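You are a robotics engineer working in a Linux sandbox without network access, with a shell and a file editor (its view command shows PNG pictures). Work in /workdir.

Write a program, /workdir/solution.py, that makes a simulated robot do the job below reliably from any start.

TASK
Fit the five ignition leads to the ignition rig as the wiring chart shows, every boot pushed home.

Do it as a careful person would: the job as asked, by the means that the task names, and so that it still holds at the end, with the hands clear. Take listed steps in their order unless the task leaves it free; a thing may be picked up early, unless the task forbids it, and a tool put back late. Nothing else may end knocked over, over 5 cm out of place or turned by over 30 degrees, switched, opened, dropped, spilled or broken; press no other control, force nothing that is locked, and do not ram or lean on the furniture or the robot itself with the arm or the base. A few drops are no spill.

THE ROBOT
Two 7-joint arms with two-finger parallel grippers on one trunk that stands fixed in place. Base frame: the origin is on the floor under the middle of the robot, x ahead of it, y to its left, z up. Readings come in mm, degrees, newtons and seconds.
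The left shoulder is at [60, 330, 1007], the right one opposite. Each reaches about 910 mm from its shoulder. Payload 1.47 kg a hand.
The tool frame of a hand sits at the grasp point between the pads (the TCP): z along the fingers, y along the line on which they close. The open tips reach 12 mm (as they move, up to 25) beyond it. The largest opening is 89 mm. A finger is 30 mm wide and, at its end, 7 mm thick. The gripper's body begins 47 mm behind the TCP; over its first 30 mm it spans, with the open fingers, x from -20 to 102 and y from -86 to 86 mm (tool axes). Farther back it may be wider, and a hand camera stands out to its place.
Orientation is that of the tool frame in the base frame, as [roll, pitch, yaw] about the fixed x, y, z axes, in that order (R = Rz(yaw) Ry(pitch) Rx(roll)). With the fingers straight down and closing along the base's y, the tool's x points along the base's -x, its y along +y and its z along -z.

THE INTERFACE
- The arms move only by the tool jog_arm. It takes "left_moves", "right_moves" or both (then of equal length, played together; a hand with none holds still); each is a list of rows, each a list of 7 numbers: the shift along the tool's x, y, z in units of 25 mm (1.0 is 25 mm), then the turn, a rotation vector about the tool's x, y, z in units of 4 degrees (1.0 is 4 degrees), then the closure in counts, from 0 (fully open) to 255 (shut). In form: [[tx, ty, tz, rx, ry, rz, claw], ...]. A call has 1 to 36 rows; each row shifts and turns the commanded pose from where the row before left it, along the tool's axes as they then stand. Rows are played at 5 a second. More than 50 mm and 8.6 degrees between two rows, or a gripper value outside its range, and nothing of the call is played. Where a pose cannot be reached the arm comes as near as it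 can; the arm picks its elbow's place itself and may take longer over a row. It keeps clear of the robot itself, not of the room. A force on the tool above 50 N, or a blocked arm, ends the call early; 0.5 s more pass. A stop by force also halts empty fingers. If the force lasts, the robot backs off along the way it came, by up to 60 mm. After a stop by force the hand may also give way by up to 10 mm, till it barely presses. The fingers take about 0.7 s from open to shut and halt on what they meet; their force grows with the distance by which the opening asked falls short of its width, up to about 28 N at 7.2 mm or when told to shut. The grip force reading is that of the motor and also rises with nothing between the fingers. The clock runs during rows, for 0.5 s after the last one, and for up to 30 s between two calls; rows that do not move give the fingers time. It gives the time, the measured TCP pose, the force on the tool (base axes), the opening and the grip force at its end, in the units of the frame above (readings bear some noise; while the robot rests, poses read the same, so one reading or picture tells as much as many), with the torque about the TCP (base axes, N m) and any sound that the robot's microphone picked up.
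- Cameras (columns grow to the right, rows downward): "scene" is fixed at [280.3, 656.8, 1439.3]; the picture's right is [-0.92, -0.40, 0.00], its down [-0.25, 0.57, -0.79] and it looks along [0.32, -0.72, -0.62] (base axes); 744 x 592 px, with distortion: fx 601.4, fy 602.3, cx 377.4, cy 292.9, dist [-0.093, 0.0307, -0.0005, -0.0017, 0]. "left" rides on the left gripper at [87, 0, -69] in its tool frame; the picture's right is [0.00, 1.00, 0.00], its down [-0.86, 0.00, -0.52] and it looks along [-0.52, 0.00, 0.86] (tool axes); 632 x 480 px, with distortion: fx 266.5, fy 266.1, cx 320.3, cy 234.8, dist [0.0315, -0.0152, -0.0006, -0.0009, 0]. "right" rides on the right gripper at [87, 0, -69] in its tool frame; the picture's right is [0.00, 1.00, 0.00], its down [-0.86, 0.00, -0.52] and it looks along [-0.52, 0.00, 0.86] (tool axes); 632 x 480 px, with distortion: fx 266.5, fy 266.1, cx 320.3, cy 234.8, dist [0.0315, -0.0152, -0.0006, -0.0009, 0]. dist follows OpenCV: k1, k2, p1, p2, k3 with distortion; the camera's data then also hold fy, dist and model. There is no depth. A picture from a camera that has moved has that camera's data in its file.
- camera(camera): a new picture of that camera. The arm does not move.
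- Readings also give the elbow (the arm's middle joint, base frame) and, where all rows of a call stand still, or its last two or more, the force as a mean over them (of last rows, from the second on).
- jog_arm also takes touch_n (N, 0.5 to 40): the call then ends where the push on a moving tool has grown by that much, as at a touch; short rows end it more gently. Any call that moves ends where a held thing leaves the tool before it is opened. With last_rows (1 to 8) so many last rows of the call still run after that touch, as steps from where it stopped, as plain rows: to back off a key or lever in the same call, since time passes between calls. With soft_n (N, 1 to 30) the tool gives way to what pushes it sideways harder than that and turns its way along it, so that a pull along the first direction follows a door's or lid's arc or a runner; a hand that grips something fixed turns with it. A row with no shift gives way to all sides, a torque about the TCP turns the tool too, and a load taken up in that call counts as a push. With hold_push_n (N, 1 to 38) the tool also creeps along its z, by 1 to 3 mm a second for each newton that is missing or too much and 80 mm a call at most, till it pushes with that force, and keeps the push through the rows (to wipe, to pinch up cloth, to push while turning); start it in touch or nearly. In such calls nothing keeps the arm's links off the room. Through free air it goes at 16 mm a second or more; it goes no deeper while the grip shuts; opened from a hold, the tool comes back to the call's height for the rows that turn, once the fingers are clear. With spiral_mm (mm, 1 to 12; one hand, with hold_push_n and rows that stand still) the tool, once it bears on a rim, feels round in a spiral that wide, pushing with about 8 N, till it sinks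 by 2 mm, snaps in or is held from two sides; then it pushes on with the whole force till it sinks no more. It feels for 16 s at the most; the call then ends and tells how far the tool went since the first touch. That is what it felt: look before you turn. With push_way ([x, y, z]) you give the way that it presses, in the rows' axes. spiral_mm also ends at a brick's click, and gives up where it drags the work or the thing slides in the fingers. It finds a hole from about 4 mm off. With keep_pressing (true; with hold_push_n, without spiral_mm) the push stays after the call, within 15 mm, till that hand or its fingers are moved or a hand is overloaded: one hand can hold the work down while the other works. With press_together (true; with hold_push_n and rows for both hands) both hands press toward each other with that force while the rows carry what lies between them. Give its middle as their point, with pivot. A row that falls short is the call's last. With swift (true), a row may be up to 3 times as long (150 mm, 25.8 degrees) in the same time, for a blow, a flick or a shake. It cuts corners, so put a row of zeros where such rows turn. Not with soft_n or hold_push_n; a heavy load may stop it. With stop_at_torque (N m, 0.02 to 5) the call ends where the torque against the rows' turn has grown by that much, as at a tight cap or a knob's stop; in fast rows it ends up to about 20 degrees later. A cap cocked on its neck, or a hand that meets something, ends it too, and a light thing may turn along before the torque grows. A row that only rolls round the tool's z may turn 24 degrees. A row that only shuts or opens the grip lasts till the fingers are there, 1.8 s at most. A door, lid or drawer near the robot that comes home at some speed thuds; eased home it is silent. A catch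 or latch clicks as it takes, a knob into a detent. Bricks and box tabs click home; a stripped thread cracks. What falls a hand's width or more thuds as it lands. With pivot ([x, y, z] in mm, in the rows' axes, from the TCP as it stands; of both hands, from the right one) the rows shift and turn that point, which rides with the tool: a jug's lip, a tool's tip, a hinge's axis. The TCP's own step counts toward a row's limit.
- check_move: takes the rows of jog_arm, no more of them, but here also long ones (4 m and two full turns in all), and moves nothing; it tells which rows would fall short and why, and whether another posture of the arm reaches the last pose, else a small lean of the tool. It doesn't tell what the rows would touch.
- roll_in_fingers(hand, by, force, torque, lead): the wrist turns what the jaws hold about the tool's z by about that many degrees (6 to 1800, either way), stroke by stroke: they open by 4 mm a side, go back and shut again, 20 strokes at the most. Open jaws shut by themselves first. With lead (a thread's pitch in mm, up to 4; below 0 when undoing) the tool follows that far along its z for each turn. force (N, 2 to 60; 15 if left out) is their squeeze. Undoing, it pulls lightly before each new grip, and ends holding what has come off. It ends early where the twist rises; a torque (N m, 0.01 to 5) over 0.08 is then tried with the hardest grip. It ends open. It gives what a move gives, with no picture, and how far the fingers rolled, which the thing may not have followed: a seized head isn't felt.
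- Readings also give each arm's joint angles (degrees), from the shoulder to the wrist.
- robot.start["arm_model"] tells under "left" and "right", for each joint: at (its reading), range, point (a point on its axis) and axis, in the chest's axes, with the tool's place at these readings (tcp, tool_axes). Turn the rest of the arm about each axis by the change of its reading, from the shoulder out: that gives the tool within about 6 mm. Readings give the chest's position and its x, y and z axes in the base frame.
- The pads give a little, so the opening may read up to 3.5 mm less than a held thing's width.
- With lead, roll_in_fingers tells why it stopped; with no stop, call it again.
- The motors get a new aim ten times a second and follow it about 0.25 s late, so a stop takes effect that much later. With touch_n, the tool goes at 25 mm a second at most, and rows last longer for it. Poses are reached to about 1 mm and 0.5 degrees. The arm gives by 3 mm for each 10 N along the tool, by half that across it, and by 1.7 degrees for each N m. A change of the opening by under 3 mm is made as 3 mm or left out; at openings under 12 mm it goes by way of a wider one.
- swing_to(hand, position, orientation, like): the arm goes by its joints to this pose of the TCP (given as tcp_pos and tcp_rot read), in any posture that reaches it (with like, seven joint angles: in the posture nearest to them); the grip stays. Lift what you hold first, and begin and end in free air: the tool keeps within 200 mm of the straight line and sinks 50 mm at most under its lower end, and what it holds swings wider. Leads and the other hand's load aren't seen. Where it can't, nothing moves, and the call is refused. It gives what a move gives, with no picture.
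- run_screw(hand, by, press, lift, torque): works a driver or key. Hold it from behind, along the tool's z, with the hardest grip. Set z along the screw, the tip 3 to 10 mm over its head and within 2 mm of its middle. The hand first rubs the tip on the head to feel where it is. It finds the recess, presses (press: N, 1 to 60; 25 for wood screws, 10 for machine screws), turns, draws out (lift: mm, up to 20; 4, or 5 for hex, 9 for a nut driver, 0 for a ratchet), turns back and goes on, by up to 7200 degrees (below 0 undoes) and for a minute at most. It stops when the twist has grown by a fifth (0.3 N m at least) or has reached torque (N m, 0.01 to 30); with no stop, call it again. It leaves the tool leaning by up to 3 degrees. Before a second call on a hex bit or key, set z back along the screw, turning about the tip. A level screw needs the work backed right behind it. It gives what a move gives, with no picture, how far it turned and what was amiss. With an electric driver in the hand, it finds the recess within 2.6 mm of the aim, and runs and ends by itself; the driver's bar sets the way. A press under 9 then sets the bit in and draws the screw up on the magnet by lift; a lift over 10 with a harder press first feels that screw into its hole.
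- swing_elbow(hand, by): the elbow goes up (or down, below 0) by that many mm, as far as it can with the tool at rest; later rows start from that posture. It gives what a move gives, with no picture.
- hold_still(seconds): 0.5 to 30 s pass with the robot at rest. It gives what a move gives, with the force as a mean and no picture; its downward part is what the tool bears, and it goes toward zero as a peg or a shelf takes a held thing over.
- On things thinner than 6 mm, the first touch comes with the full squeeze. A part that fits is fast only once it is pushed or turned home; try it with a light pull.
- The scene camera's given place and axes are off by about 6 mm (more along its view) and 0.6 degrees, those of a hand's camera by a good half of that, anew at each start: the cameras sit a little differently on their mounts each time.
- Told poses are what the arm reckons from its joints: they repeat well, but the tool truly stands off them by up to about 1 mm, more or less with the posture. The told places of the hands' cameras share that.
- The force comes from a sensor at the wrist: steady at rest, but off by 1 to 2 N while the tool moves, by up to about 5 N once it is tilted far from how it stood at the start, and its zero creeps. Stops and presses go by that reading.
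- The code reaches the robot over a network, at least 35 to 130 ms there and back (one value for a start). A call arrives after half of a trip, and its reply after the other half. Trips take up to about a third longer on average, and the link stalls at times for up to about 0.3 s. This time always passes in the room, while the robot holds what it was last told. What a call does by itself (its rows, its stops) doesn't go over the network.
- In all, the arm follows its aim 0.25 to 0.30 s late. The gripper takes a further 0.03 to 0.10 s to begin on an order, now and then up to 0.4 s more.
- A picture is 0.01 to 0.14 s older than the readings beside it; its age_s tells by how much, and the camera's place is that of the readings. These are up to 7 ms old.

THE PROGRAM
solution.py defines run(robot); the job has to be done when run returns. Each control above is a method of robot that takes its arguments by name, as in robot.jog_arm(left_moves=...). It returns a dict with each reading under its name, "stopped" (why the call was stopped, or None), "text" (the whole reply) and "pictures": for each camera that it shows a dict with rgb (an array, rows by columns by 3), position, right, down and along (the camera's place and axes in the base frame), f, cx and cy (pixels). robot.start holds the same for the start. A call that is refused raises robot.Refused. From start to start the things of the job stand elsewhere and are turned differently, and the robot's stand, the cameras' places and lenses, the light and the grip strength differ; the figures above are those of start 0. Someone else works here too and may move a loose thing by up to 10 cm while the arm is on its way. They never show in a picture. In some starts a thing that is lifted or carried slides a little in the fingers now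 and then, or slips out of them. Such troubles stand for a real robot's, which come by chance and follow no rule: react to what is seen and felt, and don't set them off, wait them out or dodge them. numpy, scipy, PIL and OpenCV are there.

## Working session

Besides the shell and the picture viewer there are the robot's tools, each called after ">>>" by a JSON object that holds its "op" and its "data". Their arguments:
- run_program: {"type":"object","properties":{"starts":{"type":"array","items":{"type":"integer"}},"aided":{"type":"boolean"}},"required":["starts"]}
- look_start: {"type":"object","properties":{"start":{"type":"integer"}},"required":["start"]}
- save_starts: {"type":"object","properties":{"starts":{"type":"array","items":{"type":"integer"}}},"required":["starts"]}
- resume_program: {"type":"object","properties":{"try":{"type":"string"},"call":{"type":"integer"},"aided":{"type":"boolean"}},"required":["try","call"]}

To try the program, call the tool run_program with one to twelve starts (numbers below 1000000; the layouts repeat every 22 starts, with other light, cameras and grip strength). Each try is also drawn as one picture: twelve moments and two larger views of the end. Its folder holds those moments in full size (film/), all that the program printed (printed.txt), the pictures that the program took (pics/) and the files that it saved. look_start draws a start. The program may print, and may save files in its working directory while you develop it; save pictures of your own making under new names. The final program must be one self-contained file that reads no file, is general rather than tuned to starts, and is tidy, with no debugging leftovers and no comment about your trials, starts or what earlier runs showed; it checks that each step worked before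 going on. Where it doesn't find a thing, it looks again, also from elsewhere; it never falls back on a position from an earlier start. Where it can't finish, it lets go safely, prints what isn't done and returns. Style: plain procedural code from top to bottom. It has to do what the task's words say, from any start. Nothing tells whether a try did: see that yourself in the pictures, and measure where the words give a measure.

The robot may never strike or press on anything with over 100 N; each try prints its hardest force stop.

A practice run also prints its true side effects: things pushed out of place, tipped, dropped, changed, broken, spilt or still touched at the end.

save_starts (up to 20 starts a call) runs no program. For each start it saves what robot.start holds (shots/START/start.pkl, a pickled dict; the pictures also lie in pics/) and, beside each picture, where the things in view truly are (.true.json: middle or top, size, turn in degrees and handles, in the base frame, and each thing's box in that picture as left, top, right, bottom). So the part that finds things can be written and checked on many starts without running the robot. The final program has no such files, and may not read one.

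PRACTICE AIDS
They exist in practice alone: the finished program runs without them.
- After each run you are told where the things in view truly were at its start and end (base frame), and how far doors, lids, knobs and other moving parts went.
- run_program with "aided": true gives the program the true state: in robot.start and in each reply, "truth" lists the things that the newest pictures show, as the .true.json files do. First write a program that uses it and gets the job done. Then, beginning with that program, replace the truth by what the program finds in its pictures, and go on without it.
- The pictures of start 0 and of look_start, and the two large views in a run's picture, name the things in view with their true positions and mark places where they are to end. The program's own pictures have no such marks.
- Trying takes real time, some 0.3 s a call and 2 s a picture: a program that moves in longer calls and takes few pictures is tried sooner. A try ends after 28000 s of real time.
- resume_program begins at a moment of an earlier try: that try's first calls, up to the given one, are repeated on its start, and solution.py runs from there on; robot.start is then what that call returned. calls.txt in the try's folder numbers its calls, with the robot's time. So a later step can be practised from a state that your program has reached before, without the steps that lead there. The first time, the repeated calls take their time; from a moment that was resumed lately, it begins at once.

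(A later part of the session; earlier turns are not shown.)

```bash
cd /workdir; cat src/e_leads.py src/h_plan.py
```

```text
# ---------------------------------------------------------------- seeing the leads

def bench_map(views):
    """The colour shares on the bench as seen from above, each cell from the camera that is nearest over it."""
    points = grid(MAP_X, MAP_Y, [MAP_HEIGHT])
    shares, nearest = np.zeros(points.shape[:2] + (8,), np.float32), np.full(points.shape[:2], np.inf)
    for view in views:
        distance = np.where(in_picture(view, points, 2), length(points - view.place), np.inf)
        shares[distance < nearest] = sample(view.shares, project(view, points))[distance < nearest]
        nearest = np.minimum(distance, nearest)
    return shares


def cells_of(points):
    """Row and column of points on the map of the bench."""
    return (np.clip(np.rint(points[..., 0] - MAP_X[0]), 0, len(MAP_X) - 1).astype(int),
            np.clip(np.rint(points[..., 1] - MAP_Y[0]), 0, len(MAP_Y) - 1).astype(int))


def patch_mean(image, centres, headings, alongs, acrosses):
    """The mean of a map over points that are laid out along and across each heading from its centre."""
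    offsets = grid(alongs, acrosses, [0.0]).reshape(-1, 3)
    points = (centres[..., None, :] + offsets[:, :1] * direction(headings)[..., None, :]
              + offsets[:, 1:2] * direction(headings + 90.0)[..., None, :])
    return image[cells_of(points)].mean(-1)


def boot_scores(shares, kind, centres, headings):
    """How much the map looks like a boot of this kind at each place, up to about 1."""
    brown, cable = shares[..., BROWN], shares[..., RED] + shares[..., BLUE]
    body = np.linspace(kind.rear + 2, kind.front - 2, 7)
    nose = np.linspace(kind.front + 3, kind.front + 10, 3)
    neck = np.linspace(kind.tail + 2, kind.rear - 5, 2)
    brass = patch_mean(shares[..., BRASS], centres, headings, nose, [-1.5, 1.5])
    return (0.55 * patch_mean(brown, centres, headings, body, np.linspace(2.5 - kind.radius, kind.radius - 2.5, 3))
            + 0.12 * patch_mean(brown, centres, headings, neck, [-1.5, 1.5])
            + 0.18 * patch_mean(cable, centres, headings, kind.tail - np.array([3.0, 6.0, 10.0]), [-1.0, 1.0])
            + 0.15 * (brass if kind == SHORT else 1.0 - 2.0 * brass)
            - 0.25 * patch_mean(brown, centres, headings, nose, [-4.0, 0.0, 4.0])
            - 0.15 * patch_mean(brown, centres, headings, neck, [-7.5, 7.5])
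            - 0.3 * patch_mean(brown, centres, headings, body, [-kind.radius - 2.5, kind.radius + 2.5]))


def find_boots(shares):
    """The loose boots on a map of the bench."""
    points = grid(MAP_X, MAP_Y, [MAP_HEIGHT])
    solid = (cv2.blur(shares[..., BROWN], (9, 9)) > 0.4) & (cv2.blur(shares[..., BROWN], (51, 51)) < 0.7)
    solid &= (points[..., 0] < 5.0) | (points[..., 1] < -190.0) | (points[..., 1] > 395.0)
    centres, headings = points[::2, ::2][solid[::2, ::2]], np.arange(-180.0, 180.0, 6.0)
    scores = np.array([[boot_scores(shares, kind, centres, np.full(len(centres), heading)) for heading in headings]
                       for kind in (LONG, SHORT)])
    boots = []
    while scores.size and scores.max() > 0.62:
        kind, heading, centre = np.unravel_index(scores.argmax(), scores.shape)
        boot = SimpleNamespace(kind=(LONG, SHORT)[kind], centre=centres[centre].copy(),
                               heading=headings[heading], pitch=0.0)
        boot.centre[2] = BENCH + boot.kind.radius
        behind = boot.kind.tail - np.arange(2.0, 26.0)
        boot.colour = max(CHANNEL, key=lambda colour: patch_mean(
            shares[..., CHANNEL[colour]], boot.centre, boot.heading, behind, [-1.0, 1.0]))
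        boot.score = scores.max()  #DEV
        boots.append(boot)
        along, across, _ = ((centres - boot.centre) @ turn_about_z(boot.heading)).T
        scores[..., (along > boot.kind.tail) & (along < boot.kind.tip) & (np.abs(across) < 11)] = 0.0
    return boots


def point_on(boot, along):
    return boot.centre + along * direction(boot.heading, boot.pitch)


def tail_of(boot):
    return point_on(boot, boot.kind.tail)


def trace_cable(shares, boot, others):
    """Follow a boot's cable along its shine. Gives the best way (cost, path) to each of the other boots, or to none."""
    wanted, own = CABLE_LENGTH[boot.colour], shares[..., CHANNEL[boot.colour]]
    covered = np.clip(blurred(shares[..., :4].sum(-1), 1.3) - own, 0.0, 1.0)
    toll = 0.8 - 0.4 * own - 0.4 * shares[..., SHINE[boot.colour]] - 0.55 * covered
    bends = np.array([0.0, -3.5, 3.5, -8.0, 8.0, -14.0, 14.0])
    paths = tail_of(boot) + np.arange(-2.0, 3.0)[:, None, None] * direction(boot.heading + 90.0)
    headings, costs, ways = np.full(5, boot.heading + 180.0), np.zeros(5), [(np.inf, None)] * len(others)
    tails = np.array([tail_of(other) for other in others])
    for count in range(1, int(wanted / PATH_STEP) + (10 if others else 1)):
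        headings = (headings[:, None] + bends).ravel()
        ends = np.repeat(paths[:, -1], len(bends), 0) + PATH_STEP * direction(headings)
        costs = (costs[:, None] + (bends / 25.0) ** 2).ravel() + toll[cells_of(ends)]
        lacking = distances(ends, tails) + count * PATH_STEP - wanted if others else 0.0
        order = np.argsort(costs + (np.maximum(lacking, 0.0) / 10.0) ** 2)
        states = np.c_[ends[:, :2] / 2.0, headings / 10.0].round() @ [1e6, 1e3, 1.0]
        best = order[np.sort(np.unique(states[order], return_index=True)[1])[:1000]]
        paths = np.concatenate([paths[best // len(bends)], ends[best, None]], 1)
        headings, costs = headings[best], costs[best]
        for index, other in enumerate(others):
            totals = (costs + ((count * PATH_STEP - wanted) / 8.0) ** 2
                      + (length(paths[:, -1] - tails[index]) / 5.0) ** 2 + (wrap(headings - other.heading) / 25.0) ** 2)
            if totals.min() < ways[index][0]:
                ways[index] = totals.min(), paths[totals.argmin()]
    return ways or [(costs[0], paths[0])]


def pair_up(shares, boots):
    """Group the boots into leads, each with its ends by their side and the path of its cable from left to right."""
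    red = [boot for boot in boots if boot.colour == "red"]
    longs, shorts = ([boot for boot in red if boot.kind == kind] for kind in (LONG, SHORT))
    blue = [boot for boot in boots if boot.colour == "blue" and boot.kind == SHORT]
    blue.sort(key=lambda boot: -boot.centre[1])
    split = 1 if len(blue) > 1 else sum(boot.heading > 0.0 for boot in blue)
    leads = []
    for lefts, rights in ((longs, shorts), (blue[:split], blue[split:])):
        ways = [[trace_cable(shares, left, [right])[0] for right in rights] for left in lefts]
        costs = np.array([[min(cost, 40.0) for cost, _ in row] for row in ways]).reshape(len(lefts), len(rights))
        pairs = [(row, column) for row, column in zip(*linear_sum_assignment(costs)) if costs[row, column] < 40.0]
        for row, column in pairs:
            leads.append(SimpleNamespace(colour=lefts[row].colour, ends={"left": lefts[row], "right": rights[column]},
                                         path=ways[row][column][1]))
            leads[-1].cost = costs[row, column]  #DEV
        for side, ends, paired in (("left", lefts, [row for row, _ in pairs]),
                                   ("right", rights, [column for _, column in pairs])):
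            leads += [SimpleNamespace(colour=boot.colour, ends={side: boot},
                                      path=trace_cable(shares, boot, [])[0][1][::int(SIDE[side])])
                      for index, boot in enumerate(ends) if index not in paired]
    return leads


def points_of(lead):
    """Points all along a lead, its boots included."""
    boots = [point_on(boot, np.arange(boot.kind.tail, boot.kind.tip, PATH_STEP)[:, None])
             for boot in lead.ends.values()]
    return np.vstack([lead.path] + boots)


def distances(points, others):
    """How far each point lies from the nearest of the others, as seen from above."""
    return length(points[:, None, :2] - others[None, :, :2]).min(1)


def shaded_length(shares, lead, other):
    """How much of a lead's cable is hidden or dull next to another lead."""
    light = blurred(shares[..., SHINE[lead.colour]] + shares[..., GLOSS[lead.colour]], 1.0)[cells_of(lead.path)]
    dull = ramp(1.0 - light / max(np.percentile(light, 60), 0.1), 0.1, 0.3)
    return PATH_STEP * np.sum(dull * (distances(lead.path, points_of(other)) < 13.0))


def leads_above(shares, lead, leads):
    """About how many of the leads lie across this one: of two that cross, the lower is the more shaded."""
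    return sum(ramp(shaded_length(shares, lead, other) - shaded_length(shares, other, lead), 1.0, 12.0)
               for other in leads)


def outline(view, boot):
    """Points just inside and just outside the outline of a boot's brown rubber, as this view sees it."""
    kind, axis = boot.kind, direction(boot.heading, boot.pitch)
    across = unit(np.cross(axis, view.place - boot.centre))
    facing = np.cross(across, axis)
    sides = [(along, kind.radius - 0.5) for along in np.linspace(kind.rear + 2, kind.front - 2, 8)]
    sides += [(kind.tail + 2.5, 4.0), (kind.tail + 6.0, 4.3)]
    arcs = [(kind.front, kind.radius - 0.5, angle, 1.0) for angle in np.radians([-50, -33, -17, 0, 17, 33, 50])]
    arcs += [(kind.tail, CABLE.radius, angle, -1.0) for angle in np.radians([-40, -20, 0, 20, 40])]
    rows = [(along * axis + sign * radius * across, sign * across) for along, radius in sides for sign in (-1, 1)]
    rows += [(along * axis + radius * (np.cos(angle) * facing + np.sin(angle) * across), sign * axis)
             for along, radius, angle, sign in arcs]
    points, normals = map(np.array, zip(*rows))
    return boot.centre + np.stack([points - 1.2 * normals, points + 1.2 * normals])


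def refine_boot(views, boot):
    """The boot's pose that fits its outline best in all these views, with the quality of that fit up to 1."""
    def placed(x):
        return SimpleNamespace(kind=boot.kind, colour=boot.colour, centre=boot.centre + x[:3],
                               heading=boot.heading + 2.0 * x[3], pitch=boot.pitch + 2.0 * x[4])

    def misfit(x, images):
        total = 0.0
        for view, image in zip(views, images):
            inside, outside = sample(image, project(view, outline(view, placed(x))))
            total += np.mean(inside - outside) / len(views)
        return 0.0005 * (x[2] ** 2 + x[4] ** 2) - total

    x = np.zeros(5)
    for sigma, reach in ((3.0, 3.0), (0.8, 1.0)):
        images = [blurred(view.shares[..., BROWN], sigma) for view in views]
        options = {"initial_simplex": np.vstack([x, x + reach * np.eye(5)]), "xatol": 0.05, "fatol": 0.001}
        fit = minimize(misfit, x, args=(images,), method="Nelder-Mead", options=options)
        x = fit.x
    return placed(x), -fit.fun


def in_hand(grasp, along, up=0.0):
    """Points of a held part in the tool's frame: so far ahead of its centre and so far above its axis."""
    ahead, above = direction(180.0, grasp.lean + grasp.turn), direction(180.0, grasp.lean - 90.0)
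    return grasp.offset + np.multiply.outer(along, ahead) + np.multiply.outer(up, above)


def edges_in_hand(view, pose, grasp):
    """The picture rows of three edges along a held boot: its rubber's rear end and both ends of its terminal."""
    kind = grasp.part.kind
    alongs = np.arange(kind.tail - 22.0, kind.tip + 42.0, 0.25)
    line = in_hand(grasp, alongs)[:, None] + np.outer(np.linspace(-1.5, 1.5, 5), LEFT)
    pixels = project(view, pose[0] + line @ pose[1].T)
    colours = cv2.GaussianBlur(sample(view.rgb.astype(np.float32), pixels).mean(1), (1, 0), 2.5)
    red, green, blue = np.gradient(colours, axis=0).T
    tail = np.argmin((red if grasp.part.colour == "red" else blue) * (alongs < kind.rear + 10.0))
    front = np.argmax(green * (alongs > 0.0) * (alongs < kind.tip + 15.0))
    tip = np.argmin(green * (alongs > alongs[front]) * (alongs < alongs[front] + 30.0))
    return pixels[[tail, front, tip], 2, 1]


def correct_grasp(view, pose, grasp):
    """Bring a grasp's offset and lean in line with this view, as the boot may have tipped or slid in the fingers."""
    kind, seen = grasp.part.kind, edges_in_hand(view, pose, grasp)
    alongs = np.array([kind.tail, kind.front, kind.tip])
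    ups = np.array([3.5, 5.2, 3.0] if grasp.turn else [CABLE.radius, kind.radius - 0.5, kind.terminal])

    def placed(x):
        trial = SimpleNamespace(offset=grasp.first_point + [x[0], 0.0, x[1]],
                                lean=grasp.first_lean + x[2], turn=grasp.turn)
        trial.offset = in_hand(trial, -grasp.along)
        return trial

    def misses(x):
        rows = project(view, pose[0] + in_hand(placed(x), alongs, ups) @ pose[1].T)[:, 1]
        return np.r_[(rows - seen) / 0.5, x / [2.0, 1.3, 15.0]]

    fit = least_squares(misses, np.zeros(3))
    log('   INHAND', fit.x, round(fit.cost, 1))  #DEV
    grasp.misfit = fit.cost  #DEV
    if fit.cost < 40.0:
        grasp.offset, grasp.lean = placed(fit.x).offset, placed(fit.x).lean


# ---------------------------------------------------------------- choosing how to hold

def hand_for(colour, side):
    """The left hand serves the cylinder head; the right one the distributor and the coil."""
    return side if colour == "red" else "right"


def reach_to_spare(job, hand, pose):
    """How much farther the arm could go at this pose, without overstretching or crossing to the other arm's side."""
    place, axes = pose
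    wrist = job.rig[0] + (place - WRIST_BEHIND * axes[:, 2]) @ job.rig[1].T - SHOULDER * [1.0, SIDE[hand], 1.0]
    along = wrist @ job.rig[1] @ axes[:, 2]
    return np.minimum(WRIST_REACH - np.hypot(along, np.sqrt(length(wrist) ** 2 - along ** 2) - WRIST_OFFSET),
                      100.0 + SIDE[hand] * (place[..., 1] - 110.0))


def gripper_points(opening):
    """Points on the gripper's outline in the tool's frame: fingers and their links, camera and motor."""
    levels = np.arange(-60.0, 26.0, 5.0)
    widths = opening / 2 + np.interp(levels, [-53, -43, -35, -25, -10, 5, 25], [53, 49, 35, 28, 15, 8, 7])
    parts = [grid(np.linspace(-1, 1, 5) * (15.0 if z > -15 else 20.0), [-width, width], [z])
             for z, width in zip(levels, widths)]
    parts += [grid(np.linspace(20, 102, 7), np.linspace(-30, 30, 5), [-47.0]),
              grid([-50.0], np.linspace(-35, 35, 6), [-70.0, -110.0])]
    return np.vstack([part.reshape(-1, 3) for part in parts])


def clearance(pose, opening, sockets):
    """How far the gripper stays from the rig and from boots that sit in these sockets."""
    boxes = RIG_BOXES + [(mouth(socket) + [-45, -8, -60], mouth(socket) + [0, 8, 7]) for socket in sockets]
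    points = pose[0] + gripper_points(opening) @ pose[1].T
    return min(length(np.maximum(np.maximum(low - points, points - high), 0.0)).min() for low, high in boxes)


def under_loops(points, sockets):
    """How deep points lie under the loops of cable that hang from these sockets; below 0 a hand can work there."""
    ys, (x, y, _) = [SOCKETS[socket] for socket in sockets], np.moveaxis(points, -1, 0)
    across = np.minimum(y - min(ys, default=np.inf) + 45.0, max(ys, default=0.0) + 55.0 - y)
    return across - 0.8 * np.maximum(-120.0 - x, 0.0)


def draw_path(image, points, value, thickness):
    cv2.polylines(image, [np.stack(cells_of(points)[::-1], -1).astype(np.int32)], False, value, thickness)


def height_map(job, shares, boots):
    """How high things stand above the bench in each cell of its map. Cable among the loops may hang high up."""
    cable = np.where(under_loops(grid(MAP_X, MAP_Y, [BENCH]), job.seated) > 20.0, 30.0, 2.0 * CABLE.radius)
    heights = np.maximum(cable * (shares[..., RED] + shares[..., BLUE] > 0.5),
                         16.0 * (cv2.blur(shares[..., BROWN], (3, 3)) > 0.6))
    for boot in boots:
        draw_path(heights, point_on(boot, np.array([[boot.kind.front], [boot.kind.tip - 5.0]])), 13.0, 9)
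    return heights


def grasp_on(hand, part, along, lean, roll, heights):
    """A grasp on a boot or a piece of cable, as deep as the bench and the things beside the part allow.

    Its depth is how far the fingertips pass the part's axis; its offset is the part's centre in the tool's frame.
    The hand is turned half round if its wrist cannot point the way that the part does.
    """
    turn = 180.0 * (abs(wrap(part.heading - (135.0 if part.kind == CABLE else 78.0) * SIDE[hand])) > 90.0)
    axes = tool_axes(part.heading + turn, lean + (-part.pitch if turn else part.pitch), roll)
    point, opening = point_on(part, along), 2 * part.kind.radius + 7.0
    depth = 6.5
    fingertip, rib = (15.0, [1.5, 4.0, 6.5], 0.0), (10.0, [10.0, 14.0, 18.0], RIB_START)
    for sign, (spread, widths, rise) in itertools.product((-1.0, 1.0), (fingertip, rib)):
        underside = grid(np.linspace(-spread, spread, 16), sign * (opening / 2 + np.array(widths)), [-rise])
        corners = underside.reshape(-1, 3) @ axes.T + point
        room = np.sort(corners[:, 2] - BENCH - heights[cells_of(corners)])
        depth = min(depth, (room[2] - 1.2) / -axes[2, 2])
    place = point - axes[:, 2] * (FINGER_LENGTH - depth)
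    return SimpleNamespace(hand=hand, part=part, along=along, turn=turn, lean=lean, roll=roll, opening=opening,
                           depth=depth, pose=(place, axes), offset=(part.centre - place) @ axes, socket=None)


def pose_holding(grasp, centre, heading, roll=0.0):
    """The tool pose that puts the held part level at this place."""
    axes = tool_axes(heading + grasp.turn, grasp.lean, roll)
    return centre - axes @ grasp.offset, axes


def home_pose(job, grasp, socket, least_reach=20.0):
    """The most upright tool pose with the held boot home in this socket; None if the arm cannot get there."""
    poses = [pose_holding(grasp, mouth(socket) - grasp.part.kind.front * AHEAD, 0.0, -SIDE[grasp.hand] * roll)
             for roll in np.arange(0.0, 25.0, 4.0)]
    poses = [pose for pose in poses if reach_to_spare(job, grasp.hand, pose) > least_reach
             and clearance(pose, grasp.opening - 4.0, job.seated - {socket}) > 0.5]
    return max(poses, key=lambda pose: min(reach_to_spare(job, grasp.hand, pose), 20.0), default=None)


def best_grasp(job, hand, part, heights, socket=None):
    """The best way for a hand to take a part, or None. Given a socket, it must serve to push the boot in there."""
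    rolls = [0.0, -7.0, 7.0, -14.0, 14.0, -21.0, 21.0, -28.0, 28.0]
    if socket:
        options, least = itertools.product([0.0, -4.0], [0.0, 5.0, 10.0, -15.0], rolls[:5]), 2.0
    elif part.kind == CABLE:
        options, least = [(0.0, 0.0, 0.0)], 2.0
    else:
        options, least = itertools.product([0.0, -8.0, 9.0, 18.0], [0.0, 10.0, -15.0], rolls), -1.5
    grasps = []
    for shift, lean, roll in options:
        grasp = grasp_on(hand, part, part.kind.grip + shift, lean, roll, heights)
        grasp.cost = (abs(shift) + 1.5 * abs(lean) + 0.5 * abs(roll)) / 20.0 + max(5.5 - grasp.depth, 0.0) / 4.0
        grasps.append(grasp)
    for grasp in sorted(grasps, key=lambda grasp: grasp.cost):
        if (grasp.depth > least and reach_to_spare(job, hand, grasp.pose) > 15.0
                and clearance(grasp.pose, grasp.opening, job.seated) > 3.0
                and (not socket or home_pose(job, grasp, socket))):
            return grasp
    return None


def failures_at(job, part):
    return sum(length(part.centre[:2] - place[:2]) < 12.0 for place in job.failures)


def fitting_grasps(job, lead, sockets):
    """Grasps, by side, on those of a lead's boots that can go straight from where they lie into their sockets."""
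    grasps = {side: best_grasp(job, hand_for(lead.colour, side), boot, job.heights, sockets[side])
              for side, boot in lead.ends.items() if not failures_at(job, boot)}
    return {side: grasp for side, grasp in grasps.items() if grasp}


# ---------------------------------------------------------------- choosing where to move a lead that lies badly

def awkwardness(job, hand, centres, headings, heights, loops):
    """How badly a boot would lie for this hand at each of these places, with loops at these sockets; 0 is best."""
    x, y, _ = np.moveaxis(centres, -1, 0)
    bounds = (ramp(x, -95.0, -45.0) * ramp(y, -260.0, -215.0) * ramp(-y, -450.0, -410.0) + ramp(x, -50.0, 20.0)
              + ramp(-x, 215.0, 265.0) + ramp(y, 465.0, 505.0) + ramp(-y, 455.0, 495.0)
              + 1.5 * ramp(under_loops(centres, loops), -20.0, 20.0)
              + 0.25 * ramp(under_loops(centres, "D2"), -20.0, 40.0)
              + ramp(-reach_to_spare(job, hand, (centres + 18.0 * UP, tool_axes(0.0))), -40.0, 40.0))
    alongs, crowded = np.arange(-35.0, 26.0, 5.0), np.minimum(heights, 16.0)
    return (4.0 * bounds + 1.5 * patch_mean(crowded, centres, headings, alongs, np.arange(-21.0, 22.0, 3.0))
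            + patch_mean(crowded, centres, headings, alongs, np.arange(-36.0, 37.0, 3.0))
            + 0.4 * patch_mean(crowded, centres, headings, np.arange(-140.0, -35.0, 5.0), np.arange(-9.0, 10.0, 3.0)))


def piece_of_cable(colour, place, heading):
    centre = np.r_[place[:2], BENCH + CABLE.radius]
    return SimpleNamespace(kind=CABLE, colour=colour, centre=centre, heading=heading, pitch=0.0)


def holds_on(job, lead, side):
    """Grasps on the boot at one end of a lead and on its cable, each with how far behind that boot it lies.

    The blue lead is not held on the left of the loops, as it would wind round them on its way to the right.
    """
    hand, boot, path = hand_for(lead.colour, side), lead.ends.get(side), lead.path[::int(SIDE[side])]
    free = ((job.shares[..., CHANNEL[lead.colour]][cells_of(path)] > 0.5) & (path[:, 0] > FRONT_EDGE + 15.0)
            & (under_loops(path, job.seated) < 0.0))
    parts = [(boot, 0.0)] if boot else []
    parts += [(piece_of_cable(lead.colour, path[index], heading_of(path[index - 3] - path[index + 3])),
               36.0 + index * PATH_STEP) for index in range(5, int(0.6 * len(path)), 2) if free[index]]
    holds = []
    for part, behind in parts:
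        grasp = best_grasp(job, hand, part, job.heights)
        if grasp and not (lead.colour == "blue" and job.seated and part.centre[1] > 0.0):
            grasp.behind = behind
            grasp.cost += 10.0 * failures_at(job, part)
            holds.append(grasp)
    return holds


def pieces_at_edge(job, hand, colour, leads):
    """Pieces of a cable that runs over the bench's front edge and is not one of these leads, the best to take first."""
    crossings = grid([FRONT_EDGE], np.arange(-420.0, 500.0), [BENCH])
    for lead in leads:
        crossings = crossings[distances(crossings, lead.path) > 12.0]
    headings = SIDE[hand] * np.arange(116.0, 225.0, 4.0)
    seen = np.array([patch_mean(job.shares[..., CHANNEL[colour]], crossings, np.full(len(crossings), heading),
                                np.arange(-44.0, -3.0, 2.0), [-2.5, 0.0, 2.5]) for heading in headings])
    heading, crossing = np.unravel_index(seen.argmax(), seen.shape)
    log('   EDGE', round(seen.max(), 2), crossings[crossing], headings[heading])  #DEV
    pieces = [piece_of_cable(colour, crossings[crossing] - back * direction(headings[heading]), headings[heading])
              for back in (24.0, 37.0, 11.0, 50.0) if seen.max() > 0.45]
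    return sorted(pieces, key=lambda piece: failures_at(job, piece))


def best_shift_of(job, lead, bad_sides, loops, anchor=None):
    """The best way to drag a lead so that the boots on its bad sides come to lie well, and the others still do.

    One end is carried to a new place. The stiff cable pulls or pushes the other along, unless that sits in the
    anchor socket.
    """
    others = job.heights.copy()
    draw_path(others, lead.path, 0.0, 13)
    for boot in lead.ends.values():
        draw_path(others, point_on(boot, np.array([[boot.kind.tail], [boot.kind.tip]])), 0.0, 25)
    spots = grid(np.arange(-260.0, 1.0, 10.0), np.arange(-480.0, 491.0, 10.0), [BENCH]).reshape(-1, 3)
    best = SimpleNamespace(cost=np.inf)
    for side, far_side in (HANDS, HANDS[::-1]):
        holds = holds_on(job, lead, side) if side in lead.ends or not anchor else []
        if not holds:
            continue
        grasp = min(holds, key=lambda grasp: grasp.cost + grasp.behind / 70.0)
        behind, path = grasp.behind, lead.path[::-int(SIDE[side])] * [1.0, 1.0, 0.0] + BENCH * UP
        far, near = (path[end] + 36.0 * unit(path[end] - path[inner]) for end, inner in ((0, 3), (-1, -4)))
        headings = heading_of(spots - path[len(path) // 3])
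        places = spots - behind * direction(headings)
        costs = (grasp.cost + behind / 70.0 + length(spots - near) / 250.0
                 + awkwardness(job, grasp.hand, spots, headings, others, loops))
        too_far = reach_to_spare(job, grasp.hand, (places + 120.0 * UP, tool_axes(0.0))) < 15.0
        costs[(length(spots - near) < 25.0) | too_far] = np.inf
        if anchor:
            costs += 10.0 * ramp(length(spots - mouth(anchor)), SPAN[lead.colour] - 70.0, SPAN[lead.colour] - 20.0)
        else:
            pull = length(spots - far) - SPAN[lead.colour]
            push = np.maximum(length(near - far) - length(spots - far) - 10.0, 0.0)
            passed = path[np.clip(pull / 2 / PATH_STEP, 0, len(path) - 1).astype(int)]
            followed = np.where(pull[:, None] > 0.0, spots + SPAN[lead.colour] * unit(passed - spots),
                                far + 0.8 * push[:, None] * unit(far - spots))
            far_hand = hand_for(lead.colour, far_side)
            after = awkwardness(job, far_hand, followed, heading_of(passed - spots), others, loops)
            stays = length(followed - far) < (30.0 if far_side in bad_sides else 10.0)
            left_bad = 0.0 if far_side not in bad_sides else 12.0 if side in bad_sides else np.inf
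            costs += np.where(stays, left_bad, 0.7 + np.minimum(after, 10.0)) + 6.0 * ramp(push, 0.0, 150.0)
        index = costs.argmin()
        if costs[index] < best.cost:
            sideways = abs((places[index] - grasp.part.centre) @ direction(grasp.part.heading + 90.0))
            best = SimpleNamespace(cost=costs[index], grasp=grasp, place=places[index], heading=headings[index],
                                   height=BENCH + min(38.0 + 0.4 * sideways + 0.5 * behind, 130.0))
    return best


def feeding_shift(job):
    """A short shift that works the blue lead out from under the loops, holding its cable in a gap between them."""
    blue, headings = blurred(job.shares[..., BLUE], 2.0), np.arange(-160.0, -19.0, 5.0)
    room = cv2.distanceTransform((job.shares[..., RED] < 0.5).astype(np.uint8), cv2.DIST_L2, 3)
    places, best = grid(MAP_X, MAP_Y, [BENCH])[::2, ::2][blue[::2, ::2] > 0.8], SimpleNamespace(cost=np.inf)
    places = places[(under_loops(places, job.seated) > 0.0) & (places[:, 0] < 0.0)]
    for place in places:
        seen = patch_mean(blue, place, headings, np.arange(-16.0, 17.0, 2.0), [0.0])
        piece = piece_of_cable("blue", place, headings[seen.argmax()])
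        cost = 22.0 - min(room[cells_of(place - 6.0 * LEFT)], 50.0) / 6.0 - 3.0 * seen.max()
        cost += 10.0 * failures_at(job, piece)
        grasp = cost < best.cost and best_grasp(job, "left" if place[1] > 150.0 else "right", piece, job.heights)
        if grasp:
            way = heading_of(OPEN_BENCH - place)
            turn = np.clip(wrap(way - heading_of(places[places[:, 1].argmin()] - 30.0 * LEFT - place)), -25.0, 25.0)
            best = SimpleNamespace(cost=cost, grasp=grasp, place=place + 45.0 * direction(way),
                                   heading=piece.heading + turn, height=BENCH + 28.0)
    return best


def spot_aside(job, grasp, anchors):
    """A free place and a heading for the held end of a lead, such that its cable does not spring off the bench."""
    side, span = SIDE[grasp.hand], SPAN[grasp.part.colour]
    y, heading = (SOCKETS[min(anchors)] + side * 0.73 * span, 75.0) if anchors else (125.0 + side * 260.0, 96.0)
    spots = grid(np.arange(-160.0, -109.0, 10.0), y + np.array([-15.0, 0.0, 15.0]), [BENCH]).reshape(-1, 3)
    costs = awkwardness(job, grasp.hand, spots, np.full(len(spots), heading * side), job.heights, job.seated)
    return spots[costs.argmin()], heading * side + grasp.turn
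```

```bash
cd /workdir; cat src/i_hands.py
```

```text
# ---------------------------------------------------------------- taking and laying down

def sight_boot(job, view, expected):
    """The expected boot as this view shows it, and the heights of things round it."""
    shares = bench_map([view])
    boots = find_boots(shares)
    for boot in boots:
        if (boot.kind == expected.kind and length(boot.centre - expected.centre) < 16.0
                and abs(wrap(boot.heading - expected.heading)) < 30.0):
            return boot, height_map(job, shares, boots)
    raise Setback("a boot is no longer where it was seen")


def hover(job, grasp):
    """Look at a part from just above its grasp. An arm that gets there twisted starts afresh from its resting pose."""
    place, axes = grasp.pose
    move(job, {grasp.hand: (place - 60.0 * axes[:, 2], axes)}, rest=1)
    if abs(job.reading[grasp.hand + "_joint angles"][2]) > 85.0:
        withdraw(job, grasp.hand)
        move(job, {grasp.hand: (place - 60.0 * axes[:, 2], axes)}, rest=1)
    return look(job, grasp.hand)


def aim_at_boot(job, grasp, socket):
    """Look closely at a boot from two sides and choose the grasp anew."""
    hand, boot, heading = grasp.hand, grasp.part, grasp.part.heading + grasp.turn
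    for roll in np.array([-26.0, -20.0, 26.0]) * np.copysign(1.0, direction(heading + 90.0)[0]):
        pose = pose_looking_at(boot.centre, tool_axes(heading, -8.0, roll), 250.0)
        if reach_to_spare(job, hand, pose) > 20.0 and clearance(pose, FULL_OPENING, job.seated) > 15.0:
            break
    try_move(job, {hand: pose}, rest=1)
    side_view = look(job, hand)
    boot, _ = sight_boot(job, side_view, boot)
    near_view = hover(job, grasp)
    boot, heights = sight_boot(job, near_view, boot)
    boot, quality = refine_boot([side_view, near_view], boot)
    log_truth(job, 'quality %.2f' % quality, boot)  #DEV
    if boot.centre[2] < BENCH + boot.kind.radius + 2.0:
        boot.centre[2], boot.pitch = BENCH + boot.kind.radius, 0.0
    return best_grasp(job, hand, boot, heights, socket) if quality > 0.45 else None


def aim_at_cable(job, grasp):
    """Look closely at a piece of cable and choose the grasp anew. Loops that hang over it are judged from high above."""
    piece, shares = grasp.part, bench_map([hover(job, grasp)])
    places = piece.centre + np.arange(-8.0, 9.0)[:, None] * direction(piece.heading + 90.0)
    headings, own = piece.heading + np.arange(-24.0, 25.0, 4.0), blurred(shares[..., CHANNEL[piece.colour]], 2.0)
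    seen = np.array([patch_mean(own, places, heading, np.arange(-16.0, 17.0, 2.0), [0.0]) for heading in headings])
    heading, place = np.unravel_index(seen.argmax(), seen.shape)
    piece = piece_of_cable(piece.colour, places[place], headings[heading])
    heights = job.heights if under_loops(piece.centre, job.seated) > 0.0 else height_map(job, shares, [])
    return best_grasp(job, grasp.hand, piece, heights) if seen.max() > 0.6 else None


def close_on(job, grasp):
    """Come down on a part along the fingers and grip it."""
    hand, (place, axes), radius = grasp.hand, grasp.pose, grasp.part.kind.radius
    log('   GRASP', hand, radius, 'along', grasp.along, 'turn', grasp.turn, 'lean', grasp.lean, 'roll', grasp.roll, 'depth', round(grasp.depth, 1))  #DEV
    job.opening[hand] = grasp.opening
    move(job, {hand: (place - 28.0 * axes[:, 2], axes)}, step=20.0, rest=1)
    if not try_move(job, {hand: grasp.pose}, step=3.0, touch_n=3.0):
        if (place - pose_of(job, hand)[0]) @ axes[:, 2] > max(2.5, grasp.depth - 2.0):
            raise Setback("a finger came down on something")
        nudge(job, hand, -0.8 * axes[:, 2])
    set_opening(job, hand, 0.0)
    if not radius < job.reading[hand + "_width"] < 2 * radius + 1.5:
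        set_opening(job, hand, grasp.opening)
        raise Setback("the fingers missed the lead")
    place, axes = pose_of(job, hand)
    grasp.offset = (grasp.part.centre - place) @ axes * [1.0, 0.0, 1.0] - [0.0, 0.0, 1.0]
    grasp.first_point, grasp.first_lean = in_hand(grasp, grasp.along), grasp.lean
    job.held[hand] = grasp


def pick(job, grasp, socket=None):
    """Take a loose boot or a piece of cable off the bench. The place counts as a failure until that has worked."""
    job.failures.append(grasp.part.centre)
    grasp = aim_at_cable(job, grasp) if grasp.part.kind == CABLE else aim_at_boot(job, grasp, socket)
    if grasp is None:
        raise Setback("the lead does not lie free")
    close_on(job, grasp)
    job.failures.pop()


def held_point(job, hand, along=0.0):
    """Where the point lies that is so far ahead of the held part's centre."""
    place, axes = pose_of(job, hand)
    return place + axes @ in_hand(job.held[hand], along)


def lifted(job, hand, height=CARRY_HEIGHT):
    return shifted(pose_of(job, hand), (height - held_point(job, hand)[2]) * UP)


def release(job, hand):
    """Let go, opening no wider than the neighbouring sockets allow."""
    set_opening(job, hand, 2 * job.held.pop(hand).part.kind.radius + 3.5)


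def lay_down(job, hand):
    """Lower the held part until it or the fingers touch, and let go."""
    try_move(job, {hand: lifted(job, hand, BENCH + job.held[hand].part.kind.radius + 1.0)}, step=5.0, touch_n=3.0)
    release(job, hand)


def carry_to(job, hand, place, heading, height):
    """Drag the held part at this height to a place on the bench, turning the short way round, and lay it down there."""
    grasp, side, now = job.held[hand], SIDE[hand], tool_angles(hand, pose_of(job, hand)[1])[0]
    heading = side * np.clip(side * (now + wrap(heading + grasp.turn - now)), -15.0, 300.0) - grasp.turn
    low = pose_holding(grasp, np.r_[place[:2], BENCH + 28.0], heading)
    high = shifted(low, (height - BENCH - 28.0) * (UP - 0.35 * direction(heading)))
    try_move(job, {hand: lifted(job, hand, height)}, step=5.0, touch_n=8.0)
    if try_move(job, {hand: high}, step=5.0, touch_n=8.0):
        try_move(job, {hand: low}, step=5.0, touch_n=5.0)
    lay_down(job, hand)


def shift_lead(job, shift):
    log('   SHIFT', round(shift.cost, 1), shift.grasp.hand, shift.grasp.part.colour, shift.grasp.part.kind.radius, shift.grasp.part.centre, '->', shift.place, round(shift.heading), round(shift.height))  #DEV
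    job.shifts += 1
    pick(job, shift.grasp)
    carry_to(job, shift.grasp.hand, shift.place, shift.heading, shift.height)


def lay_out(job, hand):
    """Lift a lead by the held boot until it hangs free, set its far end down beyond the loops and lay it straight.

    Where loops may lie over it, it is first drawn out sideways. A red lead is let go only once its far boot is seen
    in place.
    """
    grasp, other = job.held[hand], OTHER[hand]
    colour, span = grasp.part.colour, SPAN[grasp.part.colour]
    outward = 1.0 if colour == "blue" and grasp.turn else SIDE[hand]
    landing = np.array([-175.0, LANDINGS[colour][outward > 0.0], BENCH])
    stations = [(landing + [20.0, outward * beyond, height], roll) for beyond, height, roll in
                ((0.5 * span, span + 10.0, 40.0), (75.0, span, 40.0),
                 (0.6 * span, 0.7 * span, 10.0), (span - 40.0, 100.0, 0.0))]
    if job.seated - {grasp.socket} and outward == SIDE[hand]:
        stations.insert(0, (np.array([-215.0, 110.0 + 630.0 * outward, 120.0]), 0.0))
    log('   LAYOUT', hand, colour, grasp.turn, held_point(job, hand), landing)  #DEV
    withdraw(job, other)
    try_move(job, {other: shifted(resting_pose(other), 60.0 * SIDE[other] * LEFT)})
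    try_move(job, {hand: lifted(job, hand)}, step=5.0, touch_n=8.0)
    for _ in range(3):
        for place, roll in stations:
            try_move(job, {hand: pose_holding(grasp, place, 90.0 * outward, -roll * SIDE[hand])}, step=5.0, touch_n=8.0)
        if colour == "blue" or any(length(boot.centre - landing) < 80.0
                                   for boot in find_boots(bench_map([look(job, other)]))):
            break
        log('   LAYOUT again')  #DEV
    carry_to(job, hand, landing + outward * span * LEFT, 90.0 * outward, CARRY_HEIGHT)


def hoist(job, grasp):
    log('   HOIST', grasp.hand, grasp.part.centre)  #DEV
    job.shifts += 1
    pick(job, grasp)
    lay_out(job, grasp.hand)


def fetch(job, grasp, anchor):
    """Swing a cable that hangs from the anchor socket over the edge back on to the bench, nearly taut to stay there."""
    hand, tail = grasp.hand, mouth(anchor) - 45.0 * AHEAD
    log('   FETCH', grasp.part.centre, grasp.part.heading)  #DEV
    pick(job, grasp)
    place = tail + min(length((grasp.part.centre - tail)[:2]) + 7.0, 250.0) * direction(133.0 * SIDE[hand])
    carry_to(job, hand, place, 97.0 * SIDE[hand], BENCH + 115.0)


def draw_back(job, hand):
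    """Draw the held boot straight back until its tip is clear of the sockets."""
    for _ in range(3):
        inside = held_point(job, hand, job.held[hand].part.kind.tip)[0] + 11.0
        if inside > 3.0:
            nudge(job, hand, -min(inside, 40.0) * AHEAD, step=1.5)


def put_away(job, hand):
    """Let go of the lead safely: where it is, if that is just over the bench, or else out in the open."""
    grasp = job.held[hand]
    if held_point(job, hand)[2] < BENCH + 35.0 or grasp.part.kind == CABLE:
        return lay_down(job, hand)
    draw_back(job, hand)
    anchors = job.seated & set(job.sockets.values()) - {grasp.socket}
    if anchors or len(job.held) == 2:
        return carry_to(job, hand, *spot_aside(job, grasp, anchors), CARRY_HEIGHT)
    lay_out(job, hand)


# ---------------------------------------------------------------- plugging in

def feel_for_socket(job, hand):
    """Move the held boot on until it touches. An early touch shows that it has slid away from the hand's camera."""
    grasp = job.held[hand]
    nudge(job, hand, max(5.0 - held_point(job, hand, grasp.part.kind.tip)[0], 0.0) * AHEAD, step=1.5, touch_n=5.0)
    early, sight = -held_point(job, hand, grasp.part.kind.tip)[0], grasp.offset - CAMERA_MOUNT
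    if early > 1.0:
        log('   EARLY', early)  #DEV
        slide = early * sight / (pose_of(job, hand)[1] @ sight)[0]
        grasp.offset, grasp.first_point = grasp.offset + slide, grasp.first_point + slide


def push_home(job, hand, socket):
    """Push the held boot on, giving way sideways, until it snaps in or is stuck. Gives how far it lacks of home."""
    kind, unloaded, snaps = job.held[hand].part.kind, force_on(job, hand), job.snaps
    axes, full = pose_of(job, hand)[1], kind.tip - kind.front
    feel_for_socket(job, hand)
    aim, trend, depths = pose_of(job, hand)[0], np.zeros(3), []
    for _ in range(30):
        force = force_on(job, hand) - unloaded
        depths.append(held_point(job, hand, kind.tip)[0])
        log('      push', round(depths[-1], 1), force)  #DEV
        on_rim = depths[-1] < 5.0 and depths[-1] - depths[-3:][0] < 0.6
        if job.snaps > snaps or -force[0] > (14.0 if on_rim else 42.0) or depths[-1] > full + 4.0:
            break
        give = force * [0.0, 0.15, 0.28]
        trend += 0.4 * give
        step = give + trend + (2.0 if -force[0] < 33.0 else 1.3) * AHEAD
        aim = aim + step
        if not try_move(job, {hand: (pose_of(job, hand)[0] + step, axes)}):
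            aim = pose_of(job, hand)[0]
            break
    nudge(job, hand, pose_of(job, hand)[0] - aim)
    log('      unloaded', force_on(job, hand) - unloaded)  #DEV
    if job.snaps > snaps:
        job.snapped.add(socket)
    return full - depths[-1]


def line_up(job, hand, socket):
    """Hold the boot level before its socket, going by how the camera sees it in the hand. Gives that pose."""
    grasp, kind = job.held[hand], kind_for(socket)

    def pose_before():
        home = home_pose(job, grasp, socket, least_reach=2.0)
        if home is None:
            raise Setback(f"socket {socket} is out of reach with this grip")
        return shifted(home, (kind.front - kind.tip - 11.0) * AHEAD + kind.sag * UP)

    if held_point(job, hand)[2] > 20.0:
        move(job, {hand: shifted(pose_before(), CARRY_HEIGHT * UP)}, step=25.0)
    for _ in range(3):
        move(job, {hand: pose_before()}, step=5.0, rest=1, touch_n=6.0)
        lean = grasp.lean
        correct_grasp(look(job, hand), pose_of(job, hand), grasp)
        log_held(job, hand, 'before')  #DEV
        if abs(grasp.lean - lean) < 3.0:
            break
    return pose_before()


def insert(job, hand, socket):
    """Push the held boot into its socket until it snaps home. If it meets the rim, aim a little off and try again."""
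    job.held[hand].socket = socket
    for attempt, (left, up) in enumerate(AIMS):
        aim = shifted(line_up(job, hand, socket), np.array([6.0, left, up]))
        move(job, {hand: aim}, step=3.0, rest=1, touch_n=15.0)
        job.seated.add(socket)
        lacking = push_home(job, hand, socket)
        if socket in job.snapped or (attempt >= 2 and lacking < 3.0):
            log('   INSERT', socket, left, up, pose_of(job, hand)[0] - (home_pose(job, job.held[hand], socket) or [0])[0], force_on(job, hand))  #DEV
            release(job, hand)
            withdraw(job, hand)
            job.shifts = job.pushes[socket] = 0
            return
        log('   MISSED', socket, left, up)  #DEV
        draw_back(job, hand)
    raise Setback(f"the boot did not go into socket {socket}")


def take_seated(job, hand, socket, colour, out=0.0):
    """Grip the boot that sits in a socket, standing out by so much."""
    kind = kind_for(socket)
    centre = mouth(socket) - (kind.front + out) * AHEAD
    boot = SimpleNamespace(kind=kind, colour=colour, centre=centre, heading=0.0, pitch=0.0)
    for lean in (0.0, 10.0, 20.0):
        grasp = grasp_on(hand, boot, kind.grip - 1.0, lean, 0.0, job.heights * 0.0)
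        home = home_pose(job, grasp, socket)
        if home:
            grasp.pose, grasp.opening = shifted(home, UP - out * AHEAD), grasp.opening - 3.0
            job.opening[hand], grasp.socket = grasp.opening, socket
            move(job, {hand: shifted(grasp.pose, -70.0 * home[1][:, 2])})
            close_on(job, grasp)
            return
    raise Setback(f"the boot in socket {socket} is out of reach")


def unplug(job, hand, socket, colour):
    """Pull out the one seated boot of a lead, and lay the whole lead out in the open."""
    take_seated(job, hand, socket, colour)
    job.snapped.discard(socket)
    draw_back(job, hand)
    lay_out(job, hand)


def goes_taut(job, sockets):
    """Draw the two ends of a red lead apart, held or seated: only the ends of one and the same lead stop that."""
    def tail(hand):
        kind = kind_for(sockets[hand])
        if hand in job.held:
            return held_point(job, hand, kind.tail)
        return mouth(sockets[hand]) + (kind.tail - kind.front) * AHEAD

    hand, other = HANDS if "left" in job.held else HANDS[::-1]
    if other not in job.held:
        move(job, {hand: lifted(job, hand)}, step=5.0, touch_n=8.0)
        heading = 102.0 * SIDE[hand]
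        spot = tail(other) + (CABLE_LENGTH["red"] - 25.0) * direction(heading) + CARRY_HEIGHT * UP
        try_move(job, {hand: pose_holding(job.held[hand], spot, heading)}, step=5.0, touch_n=5.0)
    apart = tail(hand) - tail(other)
    nudge(job, hand, (CABLE_LENGTH["red"] + 12.0 - length(apart)) * unit(apart),
          step=1.5 if length(apart) > 440.0 else 4.0, touch_n=4.0)
    log('   TAUT', round(length(apart), 1), round(length(tail(hand) - tail(other)), 1), bool(job.reading["stopped"]))  #DEV
    return bool(job.reading["stopped"])


def fit_red(job, sockets, grasps):
    """Take the loose ends of a red lead, make sure that they belong together, and plug them in."""
    for hand, grasp in grasps.items():
        pick(job, grasp, sockets[hand])
    move(job, {hand: shifted(pose_of(job, hand), 20.0 * UP - 2.0 * SIDE[hand] * LEFT) for hand in grasps}, step=10.0)
    if not goes_taut(job, sockets):
        for hand in grasps:
            nudge(job, hand, min(450.0 - held_point(job, hand)[1], 0.0) * LEFT, step=5.0, touch_n=8.0)
            job.failures.append(held_point(job, hand))
            job.strangers.append(held_point(job, hand))
            lay_down(job, hand)
        raise Setback("two boots turned out not to belong to one lead")
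    move(job, {hand: shifted(lifted(job, hand), -30.0 * SIDE[hand] * LEFT) for hand in grasps}, step=20.0)
    if len(grasps) == 2:
        near = mouth(sockets["right"]) + CARRY_HEIGHT * UP
        move(job, {"right": pose_holding(job.held["right"], near - 70.0 * AHEAD, 0.0),
                   "left": pose_holding(job.held["left"], near + [-125.0, 340.0, 0.0], 45.0)}, step=25.0)
    for hand in sorted(grasps, reverse=True):
        insert(job, hand, sockets[hand])


def fit_blue(job, socket, grasp, lead):
    """Take one end of the blue lead and plug it in. A loose far end is first drawn along, lest it be swept outward."""
    hand, before = grasp.hand, mouth(socket) + [-75.0, -25.0, CARRY_HEIGHT]
    pick(job, grasp, socket)
    move(job, {hand: lifted(job, hand)}, step=5.0, touch_n=8.0)
    if len(lead.ends) == 2 and job.held[hand].turn:
        heading = heading_of(before - lead.path[-1])
        move(job, {hand: pose_holding(job.held[hand], before, heading)}, step=5.0, touch_n=8.0)
    move(job, {hand: pose_holding(job.held[hand], before, 0.0)}, step=5.0, touch_n=8.0)
    insert(job, hand, socket)
```

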